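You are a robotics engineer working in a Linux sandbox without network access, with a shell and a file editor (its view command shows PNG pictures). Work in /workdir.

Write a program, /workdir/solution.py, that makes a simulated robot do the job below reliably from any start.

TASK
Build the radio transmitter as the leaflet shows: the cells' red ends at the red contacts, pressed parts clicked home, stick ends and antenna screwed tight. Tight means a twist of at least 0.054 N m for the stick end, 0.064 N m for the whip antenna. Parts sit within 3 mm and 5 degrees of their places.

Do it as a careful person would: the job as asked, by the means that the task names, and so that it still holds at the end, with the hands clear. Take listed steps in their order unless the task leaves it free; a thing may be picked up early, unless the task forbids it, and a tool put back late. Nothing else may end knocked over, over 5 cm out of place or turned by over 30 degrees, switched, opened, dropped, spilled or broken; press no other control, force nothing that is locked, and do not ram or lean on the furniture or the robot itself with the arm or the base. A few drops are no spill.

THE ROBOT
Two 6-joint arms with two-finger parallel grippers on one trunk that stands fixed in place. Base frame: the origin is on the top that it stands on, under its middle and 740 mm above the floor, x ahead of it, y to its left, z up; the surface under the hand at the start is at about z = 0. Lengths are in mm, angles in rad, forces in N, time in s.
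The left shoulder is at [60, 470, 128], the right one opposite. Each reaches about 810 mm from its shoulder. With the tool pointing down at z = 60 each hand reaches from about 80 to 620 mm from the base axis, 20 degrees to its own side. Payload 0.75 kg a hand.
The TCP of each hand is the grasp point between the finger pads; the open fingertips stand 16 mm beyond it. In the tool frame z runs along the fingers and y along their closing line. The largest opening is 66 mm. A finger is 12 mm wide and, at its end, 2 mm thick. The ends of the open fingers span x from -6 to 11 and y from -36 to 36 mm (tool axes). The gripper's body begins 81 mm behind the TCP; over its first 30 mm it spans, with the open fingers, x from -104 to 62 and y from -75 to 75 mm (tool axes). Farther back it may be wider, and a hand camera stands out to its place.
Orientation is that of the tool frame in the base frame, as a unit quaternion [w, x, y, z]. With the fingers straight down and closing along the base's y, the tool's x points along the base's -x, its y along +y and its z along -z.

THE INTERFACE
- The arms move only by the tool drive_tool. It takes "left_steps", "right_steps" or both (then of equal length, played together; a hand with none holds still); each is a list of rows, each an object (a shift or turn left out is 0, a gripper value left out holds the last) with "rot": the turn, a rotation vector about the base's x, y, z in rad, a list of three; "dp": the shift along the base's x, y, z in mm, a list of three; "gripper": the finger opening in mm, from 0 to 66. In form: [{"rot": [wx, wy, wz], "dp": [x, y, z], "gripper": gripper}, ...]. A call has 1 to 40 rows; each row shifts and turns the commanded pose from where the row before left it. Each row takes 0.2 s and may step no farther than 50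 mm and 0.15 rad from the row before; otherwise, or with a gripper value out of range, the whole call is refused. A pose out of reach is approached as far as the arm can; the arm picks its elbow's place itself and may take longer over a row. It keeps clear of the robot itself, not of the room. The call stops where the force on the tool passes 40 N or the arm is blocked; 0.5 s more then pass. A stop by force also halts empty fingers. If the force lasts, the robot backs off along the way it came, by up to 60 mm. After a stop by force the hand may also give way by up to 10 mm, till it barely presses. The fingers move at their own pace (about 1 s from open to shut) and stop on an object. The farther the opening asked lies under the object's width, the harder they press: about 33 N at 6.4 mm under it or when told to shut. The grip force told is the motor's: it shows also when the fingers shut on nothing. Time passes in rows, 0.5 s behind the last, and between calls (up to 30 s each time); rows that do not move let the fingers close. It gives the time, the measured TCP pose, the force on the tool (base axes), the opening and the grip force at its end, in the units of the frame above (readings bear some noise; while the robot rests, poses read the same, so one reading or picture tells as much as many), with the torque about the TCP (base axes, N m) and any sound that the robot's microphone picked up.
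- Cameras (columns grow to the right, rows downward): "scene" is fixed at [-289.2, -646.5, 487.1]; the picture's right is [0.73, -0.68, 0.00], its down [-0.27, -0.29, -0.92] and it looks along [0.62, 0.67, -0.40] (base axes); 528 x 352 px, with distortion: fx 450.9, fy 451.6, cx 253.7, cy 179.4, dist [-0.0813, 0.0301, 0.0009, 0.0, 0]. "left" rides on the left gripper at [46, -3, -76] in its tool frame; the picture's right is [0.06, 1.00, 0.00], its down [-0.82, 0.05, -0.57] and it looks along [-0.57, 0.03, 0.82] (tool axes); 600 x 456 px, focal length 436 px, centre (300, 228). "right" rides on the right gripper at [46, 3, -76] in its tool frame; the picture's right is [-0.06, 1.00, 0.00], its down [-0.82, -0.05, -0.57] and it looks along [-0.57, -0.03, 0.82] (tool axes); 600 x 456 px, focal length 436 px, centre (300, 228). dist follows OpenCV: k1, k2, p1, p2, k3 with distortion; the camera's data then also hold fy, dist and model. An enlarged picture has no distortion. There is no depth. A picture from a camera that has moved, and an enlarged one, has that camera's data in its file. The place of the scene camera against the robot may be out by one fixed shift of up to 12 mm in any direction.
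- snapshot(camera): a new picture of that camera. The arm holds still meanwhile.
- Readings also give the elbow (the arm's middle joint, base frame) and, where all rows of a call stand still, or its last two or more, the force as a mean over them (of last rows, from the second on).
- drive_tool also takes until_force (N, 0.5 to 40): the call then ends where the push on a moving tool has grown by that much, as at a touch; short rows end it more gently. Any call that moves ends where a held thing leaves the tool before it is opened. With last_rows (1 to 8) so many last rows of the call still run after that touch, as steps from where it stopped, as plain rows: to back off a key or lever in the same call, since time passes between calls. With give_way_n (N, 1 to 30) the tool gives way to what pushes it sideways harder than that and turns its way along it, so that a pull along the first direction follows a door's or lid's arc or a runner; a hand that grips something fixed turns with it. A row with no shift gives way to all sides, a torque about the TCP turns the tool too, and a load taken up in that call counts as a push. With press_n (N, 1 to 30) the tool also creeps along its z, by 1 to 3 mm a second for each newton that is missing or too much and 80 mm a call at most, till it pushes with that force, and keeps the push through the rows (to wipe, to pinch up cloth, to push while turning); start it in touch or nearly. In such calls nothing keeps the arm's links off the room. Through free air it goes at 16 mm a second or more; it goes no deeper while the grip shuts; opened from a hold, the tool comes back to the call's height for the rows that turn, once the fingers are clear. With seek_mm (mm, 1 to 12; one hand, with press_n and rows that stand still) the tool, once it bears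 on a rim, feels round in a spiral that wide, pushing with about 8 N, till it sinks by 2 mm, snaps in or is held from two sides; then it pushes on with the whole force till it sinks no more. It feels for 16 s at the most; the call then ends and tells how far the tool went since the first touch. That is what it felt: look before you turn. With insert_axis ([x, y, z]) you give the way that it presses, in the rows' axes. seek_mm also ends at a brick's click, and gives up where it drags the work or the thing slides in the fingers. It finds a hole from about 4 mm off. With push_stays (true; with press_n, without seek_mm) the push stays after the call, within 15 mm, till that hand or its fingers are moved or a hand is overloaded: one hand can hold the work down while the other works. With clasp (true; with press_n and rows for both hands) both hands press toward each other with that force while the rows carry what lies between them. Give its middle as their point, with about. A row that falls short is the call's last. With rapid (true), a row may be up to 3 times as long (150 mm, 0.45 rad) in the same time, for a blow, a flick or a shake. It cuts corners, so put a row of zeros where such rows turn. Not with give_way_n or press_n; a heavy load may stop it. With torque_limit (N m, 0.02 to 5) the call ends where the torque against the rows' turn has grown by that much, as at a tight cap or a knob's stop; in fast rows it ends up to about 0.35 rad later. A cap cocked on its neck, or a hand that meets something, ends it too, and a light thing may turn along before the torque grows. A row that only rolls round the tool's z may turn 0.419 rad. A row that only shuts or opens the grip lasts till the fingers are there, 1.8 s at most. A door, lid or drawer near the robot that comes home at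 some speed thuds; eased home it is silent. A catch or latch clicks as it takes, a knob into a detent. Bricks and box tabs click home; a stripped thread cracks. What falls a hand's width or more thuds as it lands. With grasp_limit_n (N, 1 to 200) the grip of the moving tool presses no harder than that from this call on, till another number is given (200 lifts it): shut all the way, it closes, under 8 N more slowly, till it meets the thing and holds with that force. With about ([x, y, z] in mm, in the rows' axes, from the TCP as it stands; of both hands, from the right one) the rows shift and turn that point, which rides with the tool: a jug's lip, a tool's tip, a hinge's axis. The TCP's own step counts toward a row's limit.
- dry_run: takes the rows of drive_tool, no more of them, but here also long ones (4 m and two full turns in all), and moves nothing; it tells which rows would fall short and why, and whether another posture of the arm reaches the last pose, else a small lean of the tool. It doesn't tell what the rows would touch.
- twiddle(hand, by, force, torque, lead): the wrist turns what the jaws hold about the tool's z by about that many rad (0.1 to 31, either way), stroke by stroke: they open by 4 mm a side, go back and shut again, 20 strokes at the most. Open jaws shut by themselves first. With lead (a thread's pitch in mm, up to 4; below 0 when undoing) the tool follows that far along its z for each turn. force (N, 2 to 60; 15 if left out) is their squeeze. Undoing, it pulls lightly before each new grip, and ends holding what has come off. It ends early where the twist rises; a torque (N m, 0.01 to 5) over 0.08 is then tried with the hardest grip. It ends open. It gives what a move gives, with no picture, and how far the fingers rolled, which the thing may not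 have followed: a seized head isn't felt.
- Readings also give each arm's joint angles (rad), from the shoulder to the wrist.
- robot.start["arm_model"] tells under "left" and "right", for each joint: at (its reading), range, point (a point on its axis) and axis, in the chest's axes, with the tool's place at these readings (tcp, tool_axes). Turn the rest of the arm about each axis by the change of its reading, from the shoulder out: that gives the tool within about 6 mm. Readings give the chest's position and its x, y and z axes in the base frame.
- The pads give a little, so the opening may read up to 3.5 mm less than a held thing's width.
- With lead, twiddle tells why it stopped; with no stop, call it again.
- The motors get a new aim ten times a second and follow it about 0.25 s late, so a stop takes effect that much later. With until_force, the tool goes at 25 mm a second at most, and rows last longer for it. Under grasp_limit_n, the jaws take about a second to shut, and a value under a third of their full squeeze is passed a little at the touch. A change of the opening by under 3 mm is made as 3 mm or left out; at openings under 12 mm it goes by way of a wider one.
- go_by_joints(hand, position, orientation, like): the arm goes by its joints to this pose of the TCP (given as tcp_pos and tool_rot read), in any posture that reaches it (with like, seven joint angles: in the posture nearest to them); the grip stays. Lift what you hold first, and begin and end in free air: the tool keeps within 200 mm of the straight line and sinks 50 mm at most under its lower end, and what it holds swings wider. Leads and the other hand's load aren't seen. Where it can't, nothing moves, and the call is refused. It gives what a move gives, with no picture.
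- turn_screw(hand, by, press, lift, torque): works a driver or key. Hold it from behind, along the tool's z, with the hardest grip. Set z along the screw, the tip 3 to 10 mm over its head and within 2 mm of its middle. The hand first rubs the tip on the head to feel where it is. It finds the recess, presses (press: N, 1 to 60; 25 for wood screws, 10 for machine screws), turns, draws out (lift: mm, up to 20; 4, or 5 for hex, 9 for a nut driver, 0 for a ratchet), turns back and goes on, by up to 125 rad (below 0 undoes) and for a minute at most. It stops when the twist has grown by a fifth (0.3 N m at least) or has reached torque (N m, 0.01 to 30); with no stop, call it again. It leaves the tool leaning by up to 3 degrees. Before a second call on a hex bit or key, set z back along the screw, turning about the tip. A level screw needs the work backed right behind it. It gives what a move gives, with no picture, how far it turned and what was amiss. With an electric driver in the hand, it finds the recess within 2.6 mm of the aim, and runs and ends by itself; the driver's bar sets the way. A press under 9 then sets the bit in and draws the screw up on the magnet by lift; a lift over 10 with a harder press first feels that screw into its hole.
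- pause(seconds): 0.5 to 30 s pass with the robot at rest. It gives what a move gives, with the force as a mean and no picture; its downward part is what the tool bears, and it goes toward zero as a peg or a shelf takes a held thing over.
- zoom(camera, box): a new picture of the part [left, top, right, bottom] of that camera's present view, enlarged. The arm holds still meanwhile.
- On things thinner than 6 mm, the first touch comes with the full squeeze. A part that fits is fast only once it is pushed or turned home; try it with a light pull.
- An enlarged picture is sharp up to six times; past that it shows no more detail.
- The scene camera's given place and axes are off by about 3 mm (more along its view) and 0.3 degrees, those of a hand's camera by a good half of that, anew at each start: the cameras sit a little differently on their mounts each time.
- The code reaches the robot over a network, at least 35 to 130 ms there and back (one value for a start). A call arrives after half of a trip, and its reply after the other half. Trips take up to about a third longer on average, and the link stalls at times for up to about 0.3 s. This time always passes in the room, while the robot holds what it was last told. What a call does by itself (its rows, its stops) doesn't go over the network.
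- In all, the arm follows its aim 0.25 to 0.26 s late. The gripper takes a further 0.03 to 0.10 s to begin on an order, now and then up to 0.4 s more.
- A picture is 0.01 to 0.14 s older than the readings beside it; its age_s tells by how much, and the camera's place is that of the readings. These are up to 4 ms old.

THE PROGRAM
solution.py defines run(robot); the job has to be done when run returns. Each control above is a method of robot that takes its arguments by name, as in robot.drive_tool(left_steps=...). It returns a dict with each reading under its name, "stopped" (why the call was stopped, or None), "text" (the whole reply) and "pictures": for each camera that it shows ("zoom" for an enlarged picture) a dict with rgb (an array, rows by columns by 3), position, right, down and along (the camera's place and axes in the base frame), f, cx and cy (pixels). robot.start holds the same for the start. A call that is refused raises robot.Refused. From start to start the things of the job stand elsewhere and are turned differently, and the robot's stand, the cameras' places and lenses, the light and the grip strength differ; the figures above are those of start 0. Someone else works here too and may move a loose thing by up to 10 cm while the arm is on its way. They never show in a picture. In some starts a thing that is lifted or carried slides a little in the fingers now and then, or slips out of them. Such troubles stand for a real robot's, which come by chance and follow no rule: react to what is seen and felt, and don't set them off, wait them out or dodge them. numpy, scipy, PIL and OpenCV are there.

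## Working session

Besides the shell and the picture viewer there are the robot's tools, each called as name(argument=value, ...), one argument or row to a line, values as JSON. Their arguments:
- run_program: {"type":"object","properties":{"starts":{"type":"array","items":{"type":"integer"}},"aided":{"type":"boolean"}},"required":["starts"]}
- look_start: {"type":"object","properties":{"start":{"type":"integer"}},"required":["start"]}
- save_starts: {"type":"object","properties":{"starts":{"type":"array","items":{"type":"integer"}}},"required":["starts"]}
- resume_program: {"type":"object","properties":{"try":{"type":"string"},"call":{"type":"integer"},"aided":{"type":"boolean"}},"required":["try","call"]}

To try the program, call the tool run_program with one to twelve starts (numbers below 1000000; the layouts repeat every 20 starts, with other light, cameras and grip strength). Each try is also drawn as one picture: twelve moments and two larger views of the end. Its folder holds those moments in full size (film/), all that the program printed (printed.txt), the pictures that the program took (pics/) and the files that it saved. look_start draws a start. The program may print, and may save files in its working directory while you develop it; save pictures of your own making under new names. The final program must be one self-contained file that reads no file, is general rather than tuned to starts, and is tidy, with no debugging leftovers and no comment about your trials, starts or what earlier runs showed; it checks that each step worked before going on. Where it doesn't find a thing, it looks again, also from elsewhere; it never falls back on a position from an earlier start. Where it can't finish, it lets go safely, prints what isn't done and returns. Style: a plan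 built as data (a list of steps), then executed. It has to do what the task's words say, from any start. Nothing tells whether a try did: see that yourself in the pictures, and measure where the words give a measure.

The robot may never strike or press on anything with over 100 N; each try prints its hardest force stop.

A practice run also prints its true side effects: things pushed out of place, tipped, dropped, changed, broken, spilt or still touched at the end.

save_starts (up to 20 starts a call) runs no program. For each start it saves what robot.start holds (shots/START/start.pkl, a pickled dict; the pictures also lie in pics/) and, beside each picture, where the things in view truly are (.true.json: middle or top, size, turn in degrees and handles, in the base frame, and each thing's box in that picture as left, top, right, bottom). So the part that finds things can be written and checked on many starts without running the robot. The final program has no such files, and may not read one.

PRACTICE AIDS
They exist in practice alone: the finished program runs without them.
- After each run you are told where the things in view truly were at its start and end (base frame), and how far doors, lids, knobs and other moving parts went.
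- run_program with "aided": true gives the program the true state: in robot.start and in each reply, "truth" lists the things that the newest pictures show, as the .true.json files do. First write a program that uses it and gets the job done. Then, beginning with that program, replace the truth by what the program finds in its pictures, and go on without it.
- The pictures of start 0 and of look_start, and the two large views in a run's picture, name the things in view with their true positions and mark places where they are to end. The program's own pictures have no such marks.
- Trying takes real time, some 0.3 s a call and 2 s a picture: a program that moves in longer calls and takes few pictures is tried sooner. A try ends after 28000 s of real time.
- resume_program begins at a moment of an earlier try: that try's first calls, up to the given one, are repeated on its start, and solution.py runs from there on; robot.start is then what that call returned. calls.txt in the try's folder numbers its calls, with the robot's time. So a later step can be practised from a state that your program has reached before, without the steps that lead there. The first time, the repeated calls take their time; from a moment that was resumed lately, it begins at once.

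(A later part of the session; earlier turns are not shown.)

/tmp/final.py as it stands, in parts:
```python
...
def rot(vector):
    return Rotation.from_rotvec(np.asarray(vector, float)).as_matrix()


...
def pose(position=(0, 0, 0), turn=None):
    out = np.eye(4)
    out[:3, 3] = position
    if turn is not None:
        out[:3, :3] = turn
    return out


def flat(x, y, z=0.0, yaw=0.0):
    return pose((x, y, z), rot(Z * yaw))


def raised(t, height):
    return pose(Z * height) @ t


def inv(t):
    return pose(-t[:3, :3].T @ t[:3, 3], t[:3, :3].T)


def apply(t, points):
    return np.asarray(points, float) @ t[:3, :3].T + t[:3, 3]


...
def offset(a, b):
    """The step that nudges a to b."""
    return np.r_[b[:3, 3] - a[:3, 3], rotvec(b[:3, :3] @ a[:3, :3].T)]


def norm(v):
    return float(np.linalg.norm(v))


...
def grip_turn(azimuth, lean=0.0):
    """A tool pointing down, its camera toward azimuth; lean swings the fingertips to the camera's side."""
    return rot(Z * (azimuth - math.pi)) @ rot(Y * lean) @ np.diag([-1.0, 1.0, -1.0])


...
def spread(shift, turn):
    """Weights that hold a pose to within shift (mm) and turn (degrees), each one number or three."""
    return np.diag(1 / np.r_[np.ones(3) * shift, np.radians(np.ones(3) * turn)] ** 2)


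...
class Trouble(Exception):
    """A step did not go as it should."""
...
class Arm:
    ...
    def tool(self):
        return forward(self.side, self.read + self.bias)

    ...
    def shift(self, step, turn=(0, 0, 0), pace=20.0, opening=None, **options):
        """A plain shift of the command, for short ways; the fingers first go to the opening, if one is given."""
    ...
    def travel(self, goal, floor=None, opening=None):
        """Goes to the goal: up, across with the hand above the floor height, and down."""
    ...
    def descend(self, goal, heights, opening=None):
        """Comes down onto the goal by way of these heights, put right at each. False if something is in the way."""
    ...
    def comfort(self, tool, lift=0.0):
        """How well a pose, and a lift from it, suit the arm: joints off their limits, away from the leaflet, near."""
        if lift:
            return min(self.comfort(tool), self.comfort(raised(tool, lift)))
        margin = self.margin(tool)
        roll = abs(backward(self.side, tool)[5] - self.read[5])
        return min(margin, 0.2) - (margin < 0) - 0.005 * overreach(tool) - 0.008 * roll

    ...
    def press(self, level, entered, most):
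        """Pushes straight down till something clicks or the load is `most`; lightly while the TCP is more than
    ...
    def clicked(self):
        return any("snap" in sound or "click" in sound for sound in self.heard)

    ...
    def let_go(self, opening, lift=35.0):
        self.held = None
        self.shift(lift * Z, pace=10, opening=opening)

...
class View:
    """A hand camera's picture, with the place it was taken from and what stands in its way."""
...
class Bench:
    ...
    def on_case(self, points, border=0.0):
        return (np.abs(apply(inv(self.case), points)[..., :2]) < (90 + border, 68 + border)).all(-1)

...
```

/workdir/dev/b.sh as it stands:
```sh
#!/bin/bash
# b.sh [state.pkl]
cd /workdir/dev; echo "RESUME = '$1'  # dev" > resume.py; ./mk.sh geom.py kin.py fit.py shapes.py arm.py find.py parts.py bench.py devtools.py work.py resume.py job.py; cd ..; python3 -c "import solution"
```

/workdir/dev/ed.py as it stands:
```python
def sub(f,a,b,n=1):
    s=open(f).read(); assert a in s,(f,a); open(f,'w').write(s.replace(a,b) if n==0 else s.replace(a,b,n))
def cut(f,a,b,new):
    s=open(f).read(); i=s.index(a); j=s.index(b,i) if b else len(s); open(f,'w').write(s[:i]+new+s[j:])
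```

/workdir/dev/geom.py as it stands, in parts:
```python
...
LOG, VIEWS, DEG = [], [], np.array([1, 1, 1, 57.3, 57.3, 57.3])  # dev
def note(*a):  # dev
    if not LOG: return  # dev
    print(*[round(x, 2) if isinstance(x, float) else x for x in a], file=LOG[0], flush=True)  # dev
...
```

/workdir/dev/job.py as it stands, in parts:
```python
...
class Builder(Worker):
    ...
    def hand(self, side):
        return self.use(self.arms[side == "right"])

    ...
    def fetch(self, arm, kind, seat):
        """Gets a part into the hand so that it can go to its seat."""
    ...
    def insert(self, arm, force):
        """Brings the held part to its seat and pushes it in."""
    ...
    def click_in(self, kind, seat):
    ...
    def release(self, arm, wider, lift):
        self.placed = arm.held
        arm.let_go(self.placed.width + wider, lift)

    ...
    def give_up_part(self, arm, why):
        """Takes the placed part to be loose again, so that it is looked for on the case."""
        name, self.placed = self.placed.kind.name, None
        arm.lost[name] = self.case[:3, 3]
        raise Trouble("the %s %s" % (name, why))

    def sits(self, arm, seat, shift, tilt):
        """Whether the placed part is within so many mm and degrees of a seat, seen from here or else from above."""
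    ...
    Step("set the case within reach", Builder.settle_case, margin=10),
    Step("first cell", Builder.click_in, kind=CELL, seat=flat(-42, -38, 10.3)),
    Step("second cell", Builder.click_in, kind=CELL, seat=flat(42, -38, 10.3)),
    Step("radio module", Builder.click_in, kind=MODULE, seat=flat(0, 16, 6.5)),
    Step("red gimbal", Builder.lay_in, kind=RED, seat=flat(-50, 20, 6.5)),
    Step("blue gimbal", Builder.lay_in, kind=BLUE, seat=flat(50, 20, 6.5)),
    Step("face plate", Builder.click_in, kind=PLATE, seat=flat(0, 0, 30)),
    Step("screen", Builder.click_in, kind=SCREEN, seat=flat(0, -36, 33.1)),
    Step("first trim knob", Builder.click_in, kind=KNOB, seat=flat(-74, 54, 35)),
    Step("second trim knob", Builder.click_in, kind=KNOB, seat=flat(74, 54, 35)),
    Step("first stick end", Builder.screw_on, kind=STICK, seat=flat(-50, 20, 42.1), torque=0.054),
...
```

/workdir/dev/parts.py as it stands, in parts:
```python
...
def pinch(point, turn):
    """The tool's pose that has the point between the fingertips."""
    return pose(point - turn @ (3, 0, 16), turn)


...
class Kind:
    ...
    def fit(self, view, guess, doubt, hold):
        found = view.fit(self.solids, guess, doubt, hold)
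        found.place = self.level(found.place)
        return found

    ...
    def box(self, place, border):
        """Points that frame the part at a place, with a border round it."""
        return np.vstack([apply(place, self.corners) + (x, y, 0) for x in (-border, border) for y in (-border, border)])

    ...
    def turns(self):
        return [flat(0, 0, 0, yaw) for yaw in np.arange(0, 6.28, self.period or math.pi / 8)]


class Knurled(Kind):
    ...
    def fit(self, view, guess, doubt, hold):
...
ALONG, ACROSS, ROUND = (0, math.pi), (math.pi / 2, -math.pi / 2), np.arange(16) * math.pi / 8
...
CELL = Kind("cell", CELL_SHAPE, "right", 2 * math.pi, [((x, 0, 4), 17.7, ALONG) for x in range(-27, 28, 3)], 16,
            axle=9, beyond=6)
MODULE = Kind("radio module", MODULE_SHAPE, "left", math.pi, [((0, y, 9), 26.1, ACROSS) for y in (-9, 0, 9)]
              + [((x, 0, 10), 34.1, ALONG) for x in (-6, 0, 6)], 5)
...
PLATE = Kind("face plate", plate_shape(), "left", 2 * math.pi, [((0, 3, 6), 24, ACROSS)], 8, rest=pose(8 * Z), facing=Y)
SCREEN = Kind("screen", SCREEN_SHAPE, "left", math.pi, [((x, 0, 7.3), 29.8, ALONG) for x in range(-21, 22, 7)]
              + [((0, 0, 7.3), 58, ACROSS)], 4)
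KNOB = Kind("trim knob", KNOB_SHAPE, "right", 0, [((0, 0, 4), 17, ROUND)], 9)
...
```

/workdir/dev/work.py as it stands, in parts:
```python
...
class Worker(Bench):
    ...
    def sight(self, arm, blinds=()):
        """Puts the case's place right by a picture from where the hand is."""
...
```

```bash
cd /workdir/dev; sed -n 66,215p job.py; grep -n "def pick" -A36 work.py; grep -n "BORES" parts.py
```

```text
                                   lambda at: max(score + arm.comfort(at @ grasp) for score, grasp in serving))
            part = self.restage(arm, part, easy, easy_width, place, kinds)
        raise Trouble("the %s can't be taken the right way" % kind.name)

    def insert(self, arm, force):
        """Brings the held part to its seat and pushes it in."""
        part = arm.held
        entered = max(3.5, part.kind.entry * 0.55)
        for _ in range(2):
            arm.heard = []
            height = arm.press(self.present(arm, part.seat)[2, 3], entered, force)
            note("pressed", height, arm.heard)  # dev
            if height < entered or arm.clicked():
                return
            arm.shift((part.kind.entry + 20) * Z, pace=5)
        self.missed.append((inv(self.case) @ arm.tool)[:3, 0])
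        raise Trouble("the %s doesn't enter its seat" % part.kind.name)

    def click_in(self, kind, seat):
        arm = self.hand(kind.side)
        if not self.placed:
            self.fetch(arm, kind, seat)
            self.insert(arm, 34)
            if not arm.clicked() and arm.width > arm.held.width - 2.5:
                arm.press(arm.tool[2, 3], 4, 40)
            self.release(arm, 6, 35)
            if not arm.clicked():
                self.give_up_part(arm, "doesn't click home")
        self.finish(arm, 4, 7)

    def lay_in(self, kind, seat):
        arm = self.hand(kind.side)
        if not self.placed:
            self.fetch(arm, kind, seat)
            self.insert(arm, 12)
            self.release(arm, 6, 35)
        self.finish(arm)

    def screw_on(self, kind, seat, torque):
        arm = self.hand(kind.side)
        if not self.placed:
            self.fetch(arm, kind, seat)
            self.insert(arm, 7)
            arm.floor = max(arm.floor, seat[2, 3] + kind.height + 18)
            self.release(arm, 9, 24)
        part = self.placed
        if not part.tight and not self.sits(arm, raised(part.seat, 1.5), 5, 9):
            self.give_up_part(arm, "doesn't stand on its thread")
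        while not part.tight:
            if part.turned > 55:
                raise Trouble("the %s doesn't get tight" % kind.name)
            self.regrip(arm, part)
            self.stroke(arm, part, torque)
        self.finish(arm)

    def release(self, arm, wider, lift):
        self.placed = arm.held
        arm.let_go(self.placed.width + wider, lift)

    def regrip(self, arm, part):
        """Winds the wrist back, sees where the case has crept to, and grips the part on its thread.

        The squeeze is set so that the fingers slip well before the thread could strip.
        """

        def grasp():
            point, turn = apply(self.case @ part.seat, 5 * Z), grip_turn(0)
            roll = backward(arm.side, pinch(point, turn))[5] - arm.bias[5]
            return pinch(point, turn @ rot(Z * (-ROLL_RANGE - roll)))

        go = arm.move if norm(offset(arm.tool, grasp())[:2]) < 20 else arm.travel
        go(raised(grasp(), 24), opening=part.width + 24)
        self.sight(arm, [(part.solids, self.case @ part.seat)])
        if not arm.descend(grasp(), (14, 7, 3, 0), part.width + 10):
            raise Trouble("the fingers met something beside the %s" % part.kind.name)
        arm.grip(0, 25 if part.turned < 26 else 33)
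        note("regrip", arm.width, offset(grasp(), arm.tool) * DEG)  # dev
        if abs(arm.width - part.width) > 3:
            missing = arm.width < 6
            arm.let_go(part.width + 10)
            if missing:
                self.give_up_part(arm, "has left its thread")
            raise Trouble("the fingers missed the %s" % part.kind.name)
        part.in_hand, arm.held = inv(arm.tool) @ self.case @ part.seat, part

    def stroke(self, arm, part, torque):
        """Turns the gripped part through the wrist's range, or till it is tight, and lets go.

        It is tight when a torque over the one wanted has stopped the wrist twice, or when the fingers, which hold
        more than that, slip round it at the thread's end and so work their way down.
        """
        lead, top = arm.lean(4), 0.0
        while arm.read[5] < ROLL_RANGE - 0.3 and not part.tight:
            roll, ending = arm.read[5], part.turned > FREE_RUN
            stopped = arm.twist(min(0.9 if ending else 1.8, ROLL_RANGE - roll), lead, ending * (torque + 0.02))
            part.turned += arm.read[5] - roll
            part.stops += stopped
            top = max(top, arm.tool[2, 3])
            part.tight = part.stops > 1 or (part.turned > THREAD and top - arm.tool[2, 3] > 2.8)
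            note("   twist", part.turned, arm.reply[arm.side + "_torque"][2], arm.tool[:3, 3], arm.force, arm.width, "STOP" * stopped)  # dev
            if stopped and not part.tight:
                lead = arm.lean(4)
        if not part.tight:
            arm.lean(-4)
        arm.let_go(part.width + 9, 35 if part.tight else 24)

    def give_up_part(self, arm, why):
        """Takes the placed part to be loose again, so that it is looked for on the case."""
        name, self.placed = self.placed.kind.name, None
        arm.lost[name] = self.case[:3, 3]
        raise Trouble("the %s %s" % (name, why))

    def sits(self, arm, seat, shift, tilt):
        """Whether the placed part is within so many mm and degrees of a seat, seen from here or else from above."""
        kind = self.placed.kind
        for afresh in False, True:
            if afresh:
                middle = apply(self.case @ seat, kind.corners.mean(0))
                goal = arm.gaze(middle, 200, leans=(0.45, 0.3, 0.6), spare=(0, 50))
                arm.travel(arm.tool if goal is None else goal, opening=66)
            self.sight(arm, [(kind.solids, self.case @ seat)])
            place = self.case @ seat
            view = View(arm, kind.box(place, 10))
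            found = max((view.fit(kind.solids, place, doubt, spread((2, 2, 1), 2), 5, [(self.solids, self.case)])
                         for doubt in (1, 2.5)), key=lambda f: f.share - 0.06 * norm(offset(place, f.place)[:3]))
            miss = offset(seat, inv(self.case) @ found.place)
            note("set", found.share, found.count, miss * DEG)  # dev
            save_overlay(view, kind.solids, found, "set")  # dev
            near = norm(miss[:3]) < shift and norm(miss[3:5]) < math.radians(tilt)
            if near and found.share > (0.3 if afresh else 0.45):
                return True
        return False

    def finish(self, arm, shift=3, tilt=5):
        """Checks the placed part and counts it as a piece of the case from now on."""
        kind, seat = self.placed.kind, self.placed.seat
        if not self.sits(arm, seat, shift, tilt):
            self.give_up_part(arm, "doesn't sit right")
        self.mounted.setdefault(kind, []).append(seat)
        self.solids = self.solids[len(CASE_FLOOR) * (kind is PLATE):] + [solid.moved(seat) for solid in kind.solids]
        self.points = np.vstack([self.points, apply(seat, kind.points)])
        self.placed = None
        self.forget()

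    def rise(self, arm):
        """Gets the hand up out of the work; a part that is in its seat stays there."""
        if arm.held and arm.held is self.placed:
            arm.let_go(arm.held.width + 9)
        arm.move(raised(arm.tool, max(0.0, arm.floor + arm.lowest(arm.tool) - arm.tool[2, 3])), pace=15)

229:    def pick(self, arm, part, grasp, width):
230-        kind = part.kind
231-        gaps = np.clip(room(part.place @ grasp, width, part.around) / 2 + 0.4, 1.2, min(7, (66 - width) / 2))
232-        opening, aside = width + gaps.sum(), pose(Y * (gaps[0] - gaps[1]) / 2)
233-        arm.travel(raised(part.place @ grasp @ aside, 32), opening=max(opening, min(66, width + 14)))
234-        view = View(arm, kind.box(part.place, 6))
235-        found = self.refit(view, part)
236-        note("hover", gaps, found.share, found.count, offset(part.place, found.place) * DEG, found.place[:3, 3], rotvec(found.place[:3, :3]) * 57.3)  # dev
237-        save_overlay(view, part.solids, found, "hover")  # dev
238-        if found.share < 0.4:
239-            raise Trouble("the %s has moved" % kind.name)
240-        part.place = found.place
241-        heights = (22, 13, 7, 3, 0) if gaps.min() < 4 else (15, 5, 0)
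242-        down = arm.descend(part.place @ grasp @ aside, heights, opening if arm.width > opening + 1.5 else None)
243-        tips = apply(arm.tool, [(3, side * (opening / 2 + 1), 16) for side in (1, -1)])
244-        part.in_hand = inv(arm.tool) @ part.place
245-        part.in_hand[1, 3] -= apply(part.in_hand, grasp[:3, 3])[1]
246-        if down:
247-            arm.grip(0)
248-            note("gripped", arm.width, width, arm.force)  # dev
249-        if not down or not -4.5 < arm.width - width < max(0.8, 0.04 * width):
250-            self.bumps.append(np.vstack([tips + height * Z for height in (0, 4)]))
251-            arm.let_go(opening, 30)
252-            if kind.axle and abs(gaps[0] - gaps[1]) > 1 and abs(grasp[1, 1]) > 0.9:
253-                self.roll_away(arm, part, arm.tool[:3, 1] * np.sign(gaps[0] - gaps[1]))
254-            raise Trouble("the fingers don't get hold of the %s" % kind.name)
255-        arm.held, part.width, part.pinched = part, width, apply(grasp, (3, 0, 16))
256-        arm.gone = np.vstack([arm.gone, apply(part.place, kind.points)])
257-        arm.lost.pop(kind.name, None)
258-        self.tall = {other: points for other, points in self.tall.items() if other.name != kind.name}
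259-        arm.shift(22 * Z, pace=6)
260-
261-    def roll_away(self, arm, part, way):
262-        """Rolls a lying part some millimetres that way under the shut fingertips, off what it lies against."""
263-        top = apply(part.place, 2 * part.kind.axle * Z)
264-        goal = max((pinch(top, grip_turn(heading(way) + turn)) for turn in ALONG), key=arm.comfort)
265-        arm.travel(raised(goal, 25), opening=0)
135:BORES = {STICK.name: 2.2, KNOB.name: 2.9}
```

```bash
cd /workdir/dev; mkdir -p old4; cp *.py old4/; python3 - <<'E'
from ed import *
sub('parts.py','''BORES = {''','''PUSH_POINTS = {CELL: [(x, 0, 17.6) for x in (0, -20, 20)], MODULE: [(0, 0, 17.75)], PLATE: [(0, 0, 16.2)],
               SCREEN: [(x, 0, 11.9) for x in (0, -16, 16)], KNOB: [(0, 0, 15)]}
BORES = {''')
sub('job.py','''    def click_in(self, kind, seat):
        arm = self.hand(kind.side)
        if not self.placed:
            self.fetch(arm, kind, seat)
            self.insert(arm, 34)
            if not arm.clicked() and arm.width > arm.held.width - 2.5:
                arm.press(arm.tool[2, 3], 4, 40)
            self.release(arm, 6, 35)
            if not arm.clicked():
                self.give_up_part(arm, "doesn't click home")
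        self.finish(arm, 4, 7)
''','''    def click_in(self, kind, seat, force):
        """The part is pushed in the grip with no more than that force, lest it slide there; then by the fingertips."""
        arm = self.hand(kind.side)
        if not self.placed:
            self.fetch(arm, kind, seat)
            self.insert(arm, force)
            self.release(arm, 6, 35)
        for _ in range(3):
            if not arm.clicked():
                self.push_home(arm, kind, self.placed.seat)
        if not arm.clicked():
            self.give_up_part(arm, "doesn't click home")
        self.finish(arm, 4, 7)

    def push_home(self, arm, kind, seat):
        """Pushes on the placed part with the fingertips: on its middle, or on its high end if it lies aslant."""
        ways = [raised(seat, z) @ pose(turn=rot(tilt * Y)) for z, tilt in ((2, 0), (5, 0), (4, 0.1), (4, -0.1))]
        at = self.sits(arm, ways, 4, 8)
        if at is None:
            self.give_up_part(arm, "is not in its seat")
        point = max(PUSH_POINTS[kind], key=lambda p: apply(at, p)[2] - 0.03 * abs(p[0]))
        pushes = [pinch(apply(at, point), (seat @ turn)[:3, :3] @ grip_turn(azimuth, lean))
                  for turn, azimuth, lean in product(kind.turns(), ALONG, kind.leans)]
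        push = max(pushes, key=lambda p: arm.comfort(self.case @ p, 30) + 3 * (-p[2, 2] - 1))
        arm.travel(raised(self.case @ push, 28), opening=40)
        self.sight(arm, [(kind.solids, self.case @ at)])
        goal = self.case @ push
        arm.descend(goal, (18, 10, 5, 2), 5)
        height = arm.press(goal[2, 3] - apply(at, point)[2] + apply(seat, point)[2], 20, 36)
        note("pushed", point, offset(seat, at) * DEG, height, arm.heard)  # dev
        arm.shift(15 * Z, pace=8)
        arm.let_go(50, 15)
''')
sub('job.py','''        if not part.tight and not self.sits(arm, raised(part.seat, 1.5), 5, 9):''','''        if not part.tight and self.sits(arm, [raised(part.seat, 1.5)], 5, 9) is None:''')
sub('job.py','''    def sits(self, arm, seat, shift, tilt):
        """Whether the placed part is within so many mm and degrees of a seat, seen from here or else from above."""
        kind = self.placed.kind
        for afresh in False, True:
            if afresh:
                middle = apply(self.case @ seat, kind.corners.mean(0))
''','''    def sits(self, arm, ways, shift, tilt):
        """The placed part's pose on the case, if it is within so many mm and degrees of one of these poses; else None.

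        It is looked at from where the hand is, then from above.
        """
        kind = self.placed.kind
        for afresh in False, True:
            if afresh:
                middle = apply(self.case @ ways[0], kind.corners.mean(0))
''')
sub('job.py','''            self.sight(arm, [(kind.solids, self.case @ seat)])
            place = self.case @ seat
            view = View(arm, kind.box(place, 10))
            found = max((view.fit(kind.solids, place, doubt, spread((2, 2, 1), 2), 5, [(self.solids, self.case)])
                         for doubt in (1, 2.5)), key=lambda f: f.share - 0.06 * norm(offset(place, f.place)[:3]))
            miss = offset(seat, inv(self.case) @ found.place)
''','''            self.sight(arm, [(kind.solids, self.case @ ways[0])])
            view, fits = View(arm, kind.box(self.case @ ways[0], 10)), []
            for way, doubt in product(ways, (1, 2.5)):
                found = view.fit(kind.solids, self.case @ way, doubt, spread((2, 2, 1), 2), 5, [(self.solids, self.case)])
                fits.append((found, offset(way, inv(self.case) @ found.place)))
            found, miss = max(fits, key=lambda f: f[0].share - 0.06 * norm(f[1][:3]))
''')
sub('job.py','''                return True
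        return False

    def finish''','''                return inv(self.case) @ found.place
        return None

    def finish''')
sub('job.py','''        if not self.sits(arm, seat, shift, tilt):''','''        if self.sits(arm, [seat], shift, tilt) is None:''')
for a,f in (("seat=flat(-42, -38, 10.3)",12),("seat=flat(42, -38, 10.3)",12),("seat=flat(0, 16, 6.5)",6),("seat=flat(0, 0, 30)",10),("seat=flat(0, -36, 33.1)",7),("seat=flat(-74, 54, 35)",7),("seat=flat(74, 54, 35)",7)):
    sub('job.py',a+")",a+", force=%d)"%f)
sub('work.py','''        arm.shift(22 * Z, pace=6)

    def roll_away''','''        arm.shift(22 * Z, pace=6)
        if kind.side and self.on_case(part.place[:3, 3]):
            self.check_free(arm)

    def check_free(self, arm):
        """Makes sure that the case hasn't come up along with a part that was taken out of it."""
        try:
            self.sight(arm)
        except Trouble:
            part = arm.held
            arm.shift(-26 * Z, pace=3, until_force=8)
            arm.let_go(part.width + 6)
            arm.lost[part.kind.name] = self.case[:3, 3]
            raise Trouble("the %s is stuck in the case" % part.kind.name) from None

    def roll_away''')
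E
sed -i 's/elif w\[0\]==.pressed.:/elif w[0]=="pushed": out.append("U{"+l[7:]+"}")\n    &/' S.sh
./b.sh /workdir/runs/058_start115/state_3.pkl; grep -n "Step(" job.py
```

```text
276:    Step("look round with the left hand", Builder.learn, side="left"),
277:    Step("look round with the right hand", Builder.learn, side="right"),
278:    Step("set the case within reach", Builder.settle_case, margin=10),
279:    Step("first cell", Builder.click_in, kind=CELL, seat=flat(-42, -38, 10.3), force=12),
280:    Step("second cell", Builder.click_in, kind=CELL, seat=flat(42, -38, 10.3), force=12),
281:    Step("radio module", Builder.click_in, kind=MODULE, seat=flat(0, 16, 6.5), force=6),
282:    Step("red gimbal", Builder.lay_in, kind=RED, seat=flat(-50, 20, 6.5)),
283:    Step("blue gimbal", Builder.lay_in, kind=BLUE, seat=flat(50, 20, 6.5)),
284:    Step("face plate", Builder.click_in, kind=PLATE, seat=flat(0, 0, 30), force=10),
285:    Step("screen", Builder.click_in, kind=SCREEN, seat=flat(0, -36, 33.1), force=7),
286:    Step("first trim knob", Builder.click_in, kind=KNOB, seat=flat(-74, 54, 35), force=7),
287:    Step("second trim knob", Builder.click_in, kind=KNOB, seat=flat(74, 54, 35), force=7),
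288:    Step("first stick end", Builder.screw_on, kind=STICK, seat=flat(-50, 20, 42.1), torque=0.054),
289:    Step("second stick end", Builder.screw_on, kind=STICK, seat=flat(50, 20, 42.1), torque=0.054),
290:    Step("whip antenna", Builder.screw_on, kind=ANTENNA, seat=flat(0, 54, 35.1), torque=0.064),
292:CLEAR_HANDS = Step("clear the hands", Builder.withdraw)
```

resume_program(
  try="058_start115",
  call=82,
)

```text
start 115: the program ran to its end; ended at 1175 s after 918 calls; force stops 0; side effects: none; picture: runs/059_start115/film.png
truly, at the start (base frame, mm): transmitter case middle [277.0, -3.0, 22.0], turned -85.0 degrees; red gimbal middle [390.0, -179.0, 28.0], turned -90.0 degrees; blue gimbal middle [390.0, -259.0, 28.0], turned -90.0 degrees; face plate middle [335.0, 242.0, 19.0], turned -99.0 degrees; radio module middle [165.0, 274.0, 9.0], turned 174.0 degrees; stick end middle [342.0, -163.0, 12.0], turned 69.0 degrees; trim knob middle [312.0, -178.0, 13.0], turned -124.0 degrees; stick end middle [294.0, -232.0, 12.0], turned -48.0 degrees; trim knob middle [427.0, -292.0, 13.0], turned -153.0 degrees; round cell middle [176.0, -322.0, 9.0], turned 90.0 degrees; whip antenna middle [390.0, -325.0, 40.0], turned -90.0 degrees; gimbal tray middle [320.0, -245.0, 8.0], turned -90.0 degrees; transmitter leaflet middle [558.0, 19.0, 133.0], turned -89.0 degrees; face plate tray middle [299.0, 248.0, 7.0], turned -99.0 degrees
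truly, at the end (base frame, mm): transmitter case middle [252.0, -17.0, 22.0], turned 92.0 degrees; red gimbal middle [234.0, -68.0, 28.0], turned 2.0 degrees; blue gimbal middle [230.0, 32.0, 28.0], turned 92.0 degrees; face plate middle [252.0, -17.0, 36.0], turned 92.0 degrees; screen middle [288.0, -15.0, 39.0], turned -88.0 degrees; stick end middle [234.0, -68.0, 52.0], turned 160.0 degrees; trim knob middle [195.0, 55.0, 43.0], turned -34.0 degrees; stick end middle [230.0, 32.0, 52.0], turned -62.0 degrees; trim knob middle [201.0, -93.0, 43.0], turned -180.0 degrees; whip antenna middle [198.0, -19.0, 71.0], turned 54.0 degrees; face plate tray middle [299.0, 248.0, 7.0], turned -99.0 degrees; gimbal tray middle [318.0, -246.0, 8.0], turned -91.0 degrees
second stick end: the stick end has moved
the transmitter is built
```

```bash
cd /workdir; dev/S.sh 059; awk '/===== first cell/{p=1} /===== red gimbal/{p=0} p' runs/059_start115/log.txt | grep -E "=====|down|press|push|TROUBLE|^set |pic" | cut -c1-150
```

```text
## /workdir/runs/059_start115

first cell r0 c0 s0 MB 208: I(0.88 @172,-323,-1) C(0.26/0.25) H(4. 7.|0.96) h0.8 h0.78 P-0.34* set0.75(1.1,1°) 
second cell r50 c3 s153.8 MB 271: I(1.0 @164,-182,-1) C(0.33/0.3) H(7. 7.|0.93) h0.81 h0.72 P-0.7* set0.71(0.2,0°) 
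radio module r100 c6 s194.8 MB 271: I(0.78 @161,273,-2) C(0.31/0.35) H(7. 7.|0.98) h0.98 h0.98 P-0.11 set0.91(1.9,0°) U{(0, 0, 17.75) [0.32 -0.28 0.13 -0.16 0.3 0.64] -0.25 ['snap']} set0.96(1.3,2°) 
red gimbal r171 c10 s258.4 MB 292: I(0.89 @386,-180,5) C(0.33/0.32) H(7. 7.|0.8) h0.74 h0.69 P-0.88 set0.78(1.1,1°) 
blue gimbal r235 c14 s311.2 MB 301: I(0.88 @386,-260,5) C(0.3/0.32) H(7. 7.|0.83) h0.66 h0.64 P-0.51 set0.67(1.0,0°) 
face plate r295 c17 s355.8 MB 301: I(0.97 @330,241,15) C(0.34/0.32) H(7. 7.|0.97) h0.92 h0.94 P2.42 set1.0(0.5,0°) U{(0, 0, 16.2) [0.26 -0. 2.37 0.18 0.23 -0.34] 0.64 ['snap']} set1.0(1.3,0°) 
screen r393 c21 s430.1 MB 325: I(1.0 @226,304,4) C(0.41/0.36) H(4. 4.|0.95) h0.82 h0.81 P0.86 set0.75(1.5,1°) U{(0, 0, 11.9) [0.54 -0.39 0.65 -0.55 -0.77 0.11] 1.63 ['snap']} set0.73(0.7,1°) 
first trim knob r466 c23 s483.9 MB 325: I(0.55 @424,-294,6) {holed -0.0} C(-0.3/-0.23) H(1.92 1.2|0.87) h0.68[1.1, 0.17, 1.16, 0.17, 4.74, -0.05] h0.71 P-2.13 set0.76(1.2,1°) U{(0, 0, 15) [0.52 0.75 1.2 0.68 -0.04 -0.43] -0.12 ['snap']} set0.73(1.0,0°) 
second trim knob r549 c26 s544.6 MB 325: I(0.75 @309,-180,5) {holed -0.01} C(0.24/0.35) H(7. 6.76|0.74) h0.71 h0.71 P5.58 h0.69 h0.68 P0.06 set0.76(1.3,1°) U{(0, 0, 15) [0.26 0.07 0.76 -0.42 0.49 -0.14] -0.15 []} set0.64(2.0,2°) U{(0, 0, 15) [-0.22 -0.61 0.06 1. -1.14 0.41] -0.5 ['snap']} set0.8(0.9,1°) 
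first stick end r713 c29 s651.8 MB 325: I(0.84 @341,-163,3) {holed 0.74} {holed -0.03} {ends [2, 1] [340.32 -163.21 5.82] 83.68} {lean grasp -10.0 0.18} {spot 0.71 [312. -288. 0.]} H(5.81 7.|0.88) I(0.82 @313,-288,3) {holed 0.72} {holed -0.02} {ends [2, 1] [313.17 -288.52 6.73] 0.76} {lean grasp 16.0 0.18} {spot 0.76 [317.46 -290.26 9.85]} H(7. 7.|0.84) I(0.88 @309,-289,3) {holed -0.04} {side 0.71 0.93 [308.9 -289.62 5.29] [-0.01 0.02 159.91]} C(0.4/0.36) H(7. 7.|0.61) h0.75 h0.78 P2.5 set0.83(0.6,0°) <right stopped in row 5 (right hand): the torque grew by the amount asked; the commanded pose is now the m> set0.64(1.1,1°) 
second stick end r978 c35 s838.8 MB 325: I(0.88 @293,-232,3) {holed -0.03} {holed 0.84} !!second stick end the stick end has moved!! I(0.95 @292,-232,3) {holed -0.03} {holed 0.84} {ends [-1, -2] [292.14 -232.57 5.63] 116.12} {lean grasp -10.0 0.2} {spot 0.76 [330. -270. 0.]} H(7. 7.|0.9) I(0.9 @329,-271,3) {holed -0.02} {holed 0.85} {ends [-1, -2] [328.19 -271.02 6.25] 112.69} {lean grasp 16.0 0.2} {spot 0.76 [330. -264.09 9.85]} H(7. 7.|0.95) I(0.8 @329,-272,5) {holed 0.03} {side 0.84 0.84 [329.04 -271.41 6.4] [-0.1 0.01 -3.25]} C(0.33/0.36) H(7. 7.|0.84) h0.92 h0.91 P0.42 set0.8(0.4,1°) <right stopped in row 5 (right hand): the torque grew by the amount asked; the commanded pose is now the m> <right stopped in row 3 (right hand): the torque grew by the amount asked; the commanded pose is now the m> set0.74(0.6,0°) 
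whip antenna r1303 c45 s1043.8 MB 325: I(1.0 @386,-325,1) C(0.25/0.31) H(7. 7.|0.93) h0.89 h0.85 P2.36 set0.9(0.8,0°) <right stopped in row 3 (right hand): the torque grew by the amount asked; the commanded pose is now the m> <right stopped in row 3 (right hand): the torque grew by the amount asked; the commanded pose is now the m> set0.92(0.9,0°) 
clear r1526 c49 s1169.1 MB 325: 
end r1532 c49 s1175.0:
===== first cell real 0 cpu 0 sim 0 MB 208
      pic 1
choose 0.26 17.7 [ 7.05  0.   20.24] [ 0.97  0.   -0.25] [1. 0. 0.] pick alone 0.25
      pic 2
   down 15 [-0.75  0.16  0.02 -0.09  0.11  0.05] [-0.1  0.8  3.7] 0.4
   down 5 [ 1.22 -0.39 -0.55 -0.09  0.1   0.15] [0.1 1.4 4.1] 0.6
   down 0 [ 0.95 -0.28  0.08 -0.05  0.15  0.04] [0.9 1.  3.4] 0.0
      pic 3
      pic 4
   down 36 [-1.29  1.5   3.73  0.29 -0.07  0.  ] [0.6 1.9 1.3] 0.0
   down 28 [-1.16  0.19  1.12  0.43 -0.02  0.18] [1.  1.7 2.5] 0.0
   down 22 [-0.66 -0.19  0.    0.46  0.01  0.2 ] [0.  1.5 3. ] 0.0
      pic 5
      pic 6
   down 19.5 [-0.15 -0.1  -1.06  0.32 -0.02  0.11] [0.  0.1 1.6] 0.0
   down 18.6 [-0.16 -0.11 -0.33  0.31 -0.01  0.11] [-1.4 -1.6  2.3] 0.0
   down 15.5 [ 0.41  0.63  0.61  0.45 -0.08  0.13] [0.2 0.5 2.9] 0.0
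   down 13.5 [ 0.82  0.32 -0.51  0.43 -0.04  0.09] [0.3 1.8 3.4] 0.4
   press 0.0 10.84 [290.82 -50.31] [-0.1  0.7  4. ] 16.8
   press 0.76 10.23 [291.29 -50.81] [ 0.9 -0.1  4.6] 16.8
   press 0.67 8.03 [291.71 -51.27] [0.  2.1 2.3] 16.8
   press 0.02 5.77 [291.76 -51.53] [-1.  -1.8  4.3] 16.8
   press 0.96 5.38 [291.71 -51.45] [-0.9  0.2  4.4] 16.8
   press 1.59 3.88 [290.32 -51.32] [1.5 4.2 7.7] 16.8
   press 1.55 2.01 [289.98 -51.46] [1.2 3.8 7.9] 16.8
   press 2.2 1.27 [289.85 -51.55] [-0.6 -1.7  8.2] 16.8
   press 3.31 0.55 [289.92 -51.58] [-2.8 -6.2  7. ] 16.8
   press 4.37 -0.34 [289.73 -51.62] [-2.1 -2.5  9. ] 16.8
pressed -0.34 ['snap']
      pic 7
set 0.75 169 [ 0.33  0.14  1.   -0.15 -1.32  0.32]
      pic 8
===== second cell real 50 cpu 3 sim 153.8 MB 271
      pic 9
choose 0.33 17.7 [-0.87 -0.   18.76] [0.97 0.   0.25] [1. 0. 0.] pick alone 0.3
      pic 10
   down 15 [ 0.03 -0.83  0.32  0.21  0.11  0.11] [1.  1.  3.4] 0.0
   down 5 [ 0.65  0.58 -1.02  0.31  0.11  0.22] [1.3 0.3 3.3] 0.0
   down 0 [-0.58  0.11  0.03  0.37  0.16  0.13] [0.2 0.8 2.8] 0.0
      pic 11
      pic 12
   down 36 [-1.06  0.45 -2.04 -0.12  0.13 -0.15] [0.9 2.5 2.9] 0.0
   down 28 [-1.4   0.91  1.27  0.06  0.22  0.11] [-0.1  0.5  2.4] 0.0
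   down 22 [-0.95 -0.1  -0.34  0.05  0.24  0.17] [0.7 0.5 2.7] 0.0
      pic 13
      pic 14
   down 19.5 [-0.19 -0.24 -0.82  0.45  0.18 -0.01] [-0.7 -1.6  1.1] 0.0
   down 18.6 [ 0.43 -0.31 -0.36  0.48  0.11  0.04] [-0.5 -2.   2.2] 0.0
   down 17.8 [ 0.51 -0.22 -0.07  0.52  0.09  0.02] [-0.6 -1.5  2.2] 0.0
   down 17.2 [ 0.21 -0.21  0.25  0.52  0.2  -0.02] [-0.7 -1.8  3. ] 0.0
   down 15.5 [ 0.6   0.25  0.76  0.61  0.14 -0.06] [0.8 1.6 1.8] 0.0
   down 13.5 [ 0.98  0.45  0.94  0.81 -0.   -0.15] [1.1 1.3 2.9] 0.0
   press 0.0 12.23 [289.85  27.03] [0.2 1.5 1.4] 16.8
   press 0.61 11.76 [289.88  27.08] [ 0.8 -0.1  7. ] 16.8
   press 0.35 9.13 [289.79  26.46] [-0.9 -2.4  0.2] 16.8
   press 0.0 6.73 [289.52  26.75] [0.8 1.9 4.2] 16.8
   press 0.72 6.44 [289.64  26.82] [-0.1 -3.3  3.8] 16.8
   press 1.74 5.86 [289.41  26.77] [0.3 1.  4.8] 16.8
   press 2.79 5.37 [289.48  26.83] [-0.1 -2.   6.3] 16.8
   press 3.68 4.59 [289.35  26.67] [1.1 2.9 8.7] 16.8
   press 4.86 4.42 [289.26  26.66] [-0.8 -3.2  8.8] 16.8
   press 4.48 1.35 [289.33  26.62] [-2.2 -3.3  6.7] 16.8
   press 4.15 -0.7 [289.46  26.83] [ 1.2  2.1 12.2] 16.8
pressed -0.7 ['snap']
      pic 15
set 0.71 143 [-0.08  0.15  0.11 -0.06 -0.13 -0.26]
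      pic 16
===== radio module real 100 cpu 6 sim 194.8 MB 271
      pic 17
choose 0.31 34.1 [-3. -0. 26.] [1. 0. 0.] [-1.  0.  0.] pick alone 0.35
      pic 18
   down 15 [0.67 0.74 0.97 0.27 0.04 0.16] [ 0.7 -1.9  2.9] 0.0
   down 5 [-0.39  1.02 -1.32  0.28  0.03  0.34] [ 0.6 -1.4  3.1] 0.1
   down 0 [-0.14  0.39 -0.    0.41  0.06  0.27] [0.2 0.7 3.1] 0.1
      pic 19
      pic 20
   down 25 [ 0.64 -0.29 -1.43  0.09 -0.1   0.18] [-2.2  4.3  0.8] 0.0
   down 17 [ 0.55 -0.31  1.75 -0.14 -0.17  0.06] [ 1.6 -2.4  3.1] 0.2
   down 11 [-0.78 -0.83  0.35 -0.15 -0.18 -0.1 ] [ 0.8 -1.7  2.9] 0.0
      pic 21
      pic 22
   down 8.5 [-1.16 -0.73 -0.58 -0.46  0.15  0.03] [ 0.5 -1.5  2.9] 0.0
   down 7.6 [-1.15 -0.67 -0.17 -0.47  0.15 -0.08] [ 1.6 -3.5  3.4] 0.5
   down 6.8 [-0.05 -0.18 -0.41 -0.47  0.13 -0.14] [-0.1 -0.8  2.6] 0.0
   down 4.5 [ 0.13 -0.08 -0.21 -0.42  0.14 -0.12] [ 1.1 -1.1  2.6] 0.0
   down 2.5 [ 0.26 -0.77  0.42 -0.54  0.1  -0.13] [ 0.5 -1.9  2.5] 0.0
   press 0.04 1.48 [235.95 -13.03] [ 1.  -1.9  2.6] 32.8
   press 0.45 0.5 [235.82 -12.55] [ 0.5 -1.9  3.3] 32.8
   press 1.39 -0.1 [235.97 -12.86] [ 1.4 -7.2 10.3] 32.8
   press 3.1 0.04 [236.03 -12.88] [-0.8  0.2  9.8] 32.8
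   press 4.91 0.0 [236.05 -12.86] [-3.5  7.1  8.7] 32.8
   press 6.67 -0.11 [236.15 -12.97] [ 1.  -3.1 14.3] 32.8
pressed -0.11 []
      pic 23
set 0.91 226 [ 0.32 -0.28 -1.87 -0.16  0.3   0.64]
      pic 24
      pic 25
   down 18 [ 0.57 -1.54  4.4  -0.47 -0.17 -0.2 ] [  3.4 -11.3  -0.1] 0.0
   down 10 [ 0.3   0.2   3.3  -0.75 -0.25 -0.13] [ 2.1 -9.2  0. ] 0.0
   down 5 [ 0.73 -0.61  4.74 -1.3  -0.46 -0.11] [ 1.5 -4.7  1.5] 0.0
   down 2 [ 0.86 -0.36  3.05 -1.6  -0.58 -0.08] [ 0.7 -2.8  3.3] 0.4
   press 0.14 3.87 [235.74 -11.96] [0.5 0.5 2.6] 5.8
   press 0.25 2.4 [235.72 -12.34] [-0.9  0.7  1.7] 5.8
   press 0.45 1.08 [236.34 -13.05] [ 0.6 -1.4  4.5] 5.8
   press 1.54 0.91 [236.34 -13.23] [ 2.  -4.8  8.7] 5.8
   press 3.21 0.8 [236.3  -13.11] [ 0.9 -1.8 10.2] 5.8
   press 5.01 0.81 [236.43 -13.02] [ 0.3 -0.9 11.3] 5.8
   press 6.83 0.81 [236.43 -13.02] [-1.5  2.5 11.3] 5.8
   press 8.58 0.71 [236.25 -13.05] [-1.3  4.7 13. ] 5.8
   press 10.26 0.57 [236.26 -13.06] [-0.5  2.8 16.8] 5.8
   press 11.45 -0.25 [235.82 -13.14] [-0.8  1.7 18. ] 5.8
pushed (0, 0, 17.75) [ 0.32 -0.28  0.13 -0.16  0.3   0.64] -0.25 ['snap']
      pic 26
set 0.96 214 [ 0.54  0.04 -1.17  0.21 -1.84  0.64]
      pic 27
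```

```bash
cd /workdir; cat dev/devtools.py; tail -32 dev/job.py; sed -n 130,150p runs/058_start115/calls.txt | cut -c1-200; awk '/===== second trim/{p=1} /===== first stick/{p=0} p' runs/059_start115/log.txt | grep -E "=====|down|press|push|TROUBLE|^set |pic" | cut -c1-150 | tail -75
```

```text
def save_overlay(view, solids, found, tag, n=[0]):  # dev
    if not LOG: return  # dev
    pic = view.picture; im = view.data["rgb"].copy(); n[0] += 1  # dev
    P, N, a, b = outline(solids, found.at, pic, view.blinds, 5)  # dev
    if len(P):  # dev
        px = pic.project(apply(found.at, P)); sh, st = match(pic, px, N, a, b, 2.5)  # dev
        for p, s, t in zip(px, sh, st): cv2.circle(im, (int(p[0]), int(p[1])), 1, (0, 255, 255) if (t > 0.05 and abs(s) < 1.0 + pic.f / 1500) else (255, 0, 255), -1)  # dev
    cv2.imwrite("o%03d_%s.jpg" % (n[0], tag), im[..., ::-1]); note("      pic", n[0])  # dev
class Counted:  # dev
    t = 0  # dev
    def __init__(s, robot): s.r, s.n, s.start, s.Refused, s.last = robot, 0, robot.start, robot.Refused, robot.start  # dev
    def __getattr__(s, name):  # dev
        def call(**k):  # dev
            s.n += 1; s.last = getattr(s.r, name)(**k); s.t = s.last.get("time", s.t)  # dev
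            for side in "left", "right":  # dev
                rows = k.get(side + "_steps")  # dev
                if rows: print(s.n, "line", LOG[0].tell(), side, len(rows), "dp", sum(np.array(r.get("dp", (0, 0, 0.))) for r in rows), "rot", sum(np.array(r.get("rot", (0, 0, 0.))) for r in rows) * 57.3, {a: b for a, b in k.items() if "steps" not in a and a != "about"}, "->", s.last[side + "_tcp_pos"], s.last[side + "_contact_force"], s.last[side + "_joint angles"], s.t, file=open("rows.txt", "a"))  # dev
            return s.last  # dev
        return call  # dev
def dump_state(b, tag, **more):  # dev
    if not LOG: return  # dev
    import io  # dev
    names = {id(v): k for k, v in globals().items() if isinstance(v, Kind)}; names[id(b.left.robot)] = "ROBOT"; names.update({id(v): "LY " + names[id(k)] for k, v in LYING.items()}); names.update({id(v): 'UP' for v in UPTURNED.values()})  # dev
    class P(pickle.Pickler):  # dev
        def persistent_id(s, o): return names.get(id(o)) or ("class " + o.__name__ if isinstance(o, type) and o.__name__ in globals() and o.__module__ == Kind.__module__ else None)  # dev
        def reducer_override(s, o):  # dev
            if type(o).__module__ == Kind.__module__ and not callable(o): return object.__new__, (type(o),), {k: v for k, v in o.__dict__.items() if k not in ("reply", "last", "data")}  # dev
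            return NotImplemented  # dev
    keep = [(v, v.picture) for v in b.left.views+b.right.views]  # dev
    for v in b.left.views+b.right.views: v.picture = dict(rgb=np.uint8(v.picture.raw), f=v.picture.f, cx=v.picture.middle[0], cy=v.picture.middle[1])  # dev
    with open("state_%s.pkl" % tag, "wb") as f: P(f).dump((b, more))  # dev
    for v, p in keep: v.picture = p  # dev
    note("STATE", tag, "call", b.left.robot.n)  # dev
def load_state(robot, path):  # dev
    class U(pickle.Unpickler):  # dev
        def persistent_load(s, k): return robot if k == "ROBOT" else LYING[globals()[k[3:]]] if k.startswith("LY ") else globals()[k.split()[-1]]  # dev
    b, more = U(open(path, "rb")).load()  # dev
    for v in b.left.views+b.right.views: v.data = v.picture; v.picture = Picture(v.picture)  # dev
    for a in b.arms: a.reply = robot.start  # dev
    b.forget()  # dev
    return b, more  # dev
CLEAR_HANDS = Step("clear the hands", Builder.withdraw)
TRIES = 6


def carry_out(builder, step, refusal):
    """Does one step, again after a trouble. False if it can't be done."""
    for attempt in range(TRIES):
        try:
            if attempt and step is not CLEAR_HANDS:
                builder.regroup(thorough=attempt > 1)
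            step.action(builder, **step.details)
            return True
        except (Trouble, refusal, ValueError, cv2.error) as trouble:
            print("%s: %s" % (step.name, trouble))
            note("TROUBLE", step.name, trouble, "" if isinstance(trouble, Trouble) else traceback.format_exc())  # dev
    return False


def run(robot):
    robot = Counted(robot); LOG.append(open("log.txt", "w")); t0, c0 = time.time(), time.process_time()  # dev
    if RESUME: robot.start = dict(robot.start, pictures=pickle.load(open("/workdir/shots/0/start.pkl", "rb"))["pictures"])  # dev
    builder, todo = Builder(robot), list(PLAN)
    if RESUME: builder, more = load_state(robot, RESUME); todo = PLAN[more["n"]:]  # dev
    def mark(): note("=====", todo[0].name if todo else "clear", "real", round(time.time() - t0), "cpu", round(time.process_time() - c0), "sim", robot.t, "MB", resource.getrusage(0).ru_maxrss // 1000); dump_state(builder, len(PLAN) - len(todo), n=len(PLAN) - len(todo))  # dev
    mark()  # dev
    while todo and carry_out(builder, todo[0], robot.Refused):
        todo.pop(0)
        mark()  # dev
    if not carry_out(builder, CLEAR_HANDS, robot.Refused):
        todo.append(CLEAR_HANDS)
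    print("not done: " + ", ".join(step.name for step in todo) if todo else "the transmitter is built")
    note("===== end real", round(time.time() - t0), "cpu", round(time.process_time() - c0), "sim", robot.t)  # dev
130 161.1 s drive_tool
131 162.9 s drive_tool
132 164.7 s drive_tool
133 166.7 s drive_tool
134 166.8 s snapshot
135 168.2 s drive_tool
136 168.3 s snapshot
137 170.5 s drive_tool
138 170.6 s zoom
139 172.8 s drive_tool
140 173.8 s drive_tool
141 173.9 s zoom
142 175.0 s drive_tool
143 175.8 s drive_tool
144 176.6 s drive_tool
145 178.0 s drive_tool
146 179.3 s drive_tool
147 180.5 s drive_tool
148 180.6 s zoom
149 180.7 s snapshot
150 182.3 s drive_tool
   press 5.42 5.4 [197.55  58.06] [ 6.3 17.1  4.7] 15.5
   press 7.08 5.58 [197.49  57.74] [-1.   0.6  0.2] 15.5
pressed 5.58 []
      pic 83
      pic 84
   down 29 [ 0.33 -0.87  0.12 -0.11  0.03  0.17] [ -5.3 -14.8  -1.9] 0.0
   down 21 [ 1.09  1.32  4.39  0.26 -0.11 -0.02] [0.2 0.8 3. ] 0.3
   down 15 [ 0.14 -0.98 -5.35 -0.21  0.11  0.07] [3.5 6.9 2.2] 0.0
      pic 85
      pic 86
   down 12.5 [ 0.11 -0.78  1.03 -0.74  0.48  0.23] [ -5.1 -12.6  -1.1] 0.0
   down 11.6 [ 0.48  0.02  1.54 -0.65  0.44  0.22] [ -6.3 -15.   -1.6] 0.0
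   down 8.5 [ 1.05  1.62  4.32 -0.22  0.29  0.11] [0.7 1.7 3.7] 1.5
   down 6.5 [ 0.14 -0.15 -4.06 -0.62  0.43  0.05] [1.9 4.7 2.2] 0.0
   press 0.49 1.71 [198.04  59.21] [2.1 2.9 2.4] 15.5
   press 0.85 0.25 [197.76  58.9 ] [4.8 9.2 7. ] 15.5
   press 1.91 0.14 [197.76  58.92] [ 4.5 12.8  9. ] 15.5
   press 3.46 0.13 [197.59  58.72] [2.2 5.6 8.1] 15.5
   press 5.05 0.13 [197.51  58.61] [ 4.1 13.3 11.9] 15.5
   press 6.62 0.1 [197.53  58.42] [-1.4 -2.4  7.3] 15.5
   press 8.18 0.06 [197.65  58.46] [-4.  -8.8  8.8] 15.5
pressed 0.06 []
      pic 87
set 0.76 178 [ 0.26  0.07 -1.24 -0.42  0.49 -0.14]
      pic 88
      pic 89
   down 18 [ 2.31 -0.75  1.93  0.   -0.35 -0.27] [ 4.9 13.9  0. ] 0.0
   down 10 [ 2.28 -1.38  1.16  0.08 -0.45 -0.36] [ 4.2 12.6  0.3] 0.0
   down 5 [-1.02  1.16  3.08  0.58 -0.63 -0.23] [3.5 8.8 1.4] 1.0
   down 2 [-1.84 -0.45 -0.57  0.41 -0.66 -0.17] [ 4.7 12.3  3.4] 3.0
   press 1.93 2.2 [195.58  58.12] [ 4.8 11.1  4.6] 5.2
   press 3.45 2.15 [195.41  57.75] [2.6 7.4 3.3] 5.2
   press 4.87 1.97 [195.2   56.89] [0.6 0.2 3. ] 5.2
   press 6.23 1.74 [196.14  56.89] [ 4.3 10.4  7.9] 5.2
   press 7.49 1.38 [196.57  56.84] [3.3 8.1 8.2] 5.2
   press 8.97 1.42 [196.59  56.53] [ 4.2 12.7 10.5] 5.2
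   press 10.45 1.32 [196.56  56.46] [3.  9.2 9.5] 5.5
   press 11.82 1.08 [196.37  56.06] [0.  1.6 7.9] 5.8
   press 13.31 1.08 [196.28  56.07] [ 2.4  9.5 11.7] 5.8
   press 14.8 0.99 [196.5   55.96] [-2.8 -3.7 10.2] 5.8
   press 16.23 0.84 [196.58  56.07] [ 2.1  7.5 15.8] 5.8
   press 17.7 0.78 [196.7  56.1] [ 0.   4.3 16.5] 5.8
   press 19.15 0.66 [196.47  55.92] [-1.5 -1.6 14.6] 6.0
   press 20.68 0.69 [196.51  56.04] [ 1.1  4.  20.2] 6.0
   press 22.17 0.6 [196.49  55.94] [-3.2 -2.6 17.9] 6.0
   press 23.67 0.55 [196.45  55.86] [-1.8 -0.5 22. ] 6.0
   press 25.15 0.47 [196.38  55.88] [-4.  -5.8 21. ] 6.0
   press 26.62 0.39 [196.42  55.85] [ 0.6  3.1 27.2] 6.0
   press 28.06 0.24 [196.43  55.87] [-2.2 -1.9 26.7] 5.8
   press 29.53 0.19 [196.38  55.94] [-2.3 -2.  27.5] 5.8
   press 31.01 0.1 [196.29  55.93] [ 2.2  7.4 33.2] 5.8
   press 32.47 0.01 [196.1  55.9] [-5.9 -6.3 26.5] 5.8
   press 33.95 -0.07 [196.07  55.94] [ 1.4  7.2 35.6] 5.8
   press 35.42 -0.15 [195.91  55.95] [-1.5 -2.6 35. ] 5.8
   press 36.95 -0.15 [195.87  55.94] [-3.4 -6.2 31.4] 5.8
pushed (0, 0, 15) [ 0.26  0.07  0.76 -0.42  0.49 -0.14] -0.15 []
      pic 90
set 0.64 165 [-0.22 -0.61 -1.94  1.   -1.14  0.41]
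      pic 91
      pic 92
   down 18 [ 0.98  1.53  4.38  0.48 -0.22  0.27] [0.6 0.8 2.9] 2.5
   down 10 [ 0.78  0.56 -0.39  0.48 -0.19  0.16] [0.7 1.3 3.6] 1.4
   down 5 [-0.15  0.57  0.01  0.5  -0.24  0.28] [0.1 0.4 3. ] 0.8
   down 2 [-0.45 -0.09  0.42  0.44 -0.23  0.36] [1.1 0.5 3.6] 1.4
   press 0.0 -0.08 [198.28  56.82] [2.1 4.8 5.3] 5.8
   press 0.85 -0.2 [198.35  56.83] [2.6 4.2 6.5] 5.8
   press 2.31 -0.25 [198.45  57.02] [ 3.2  8.2 10. ] 5.8
   press 3.83 -0.28 [198.46  56.92] [ 3.8  7.4 11.7] 5.8
   press 5.34 -0.33 [198.36  56.82] [ 4.7  9.6 12.5] 5.8
   press 6.88 -0.31 [198.26  56.33] [-1.4 -3.  10.1] 6.0
   press 8.31 -0.5 [198.47  56.45] [ 3.5  8.2 16.3] 6.0
pushed (0, 0, 15) [-0.22 -0.61  0.06  1.   -1.14  0.41] -0.5 ['snap']
      pic 93
set 0.8 180 [ 0.32  0.18 -0.83  0.53 -0.39  0.15]
      pic 94
```

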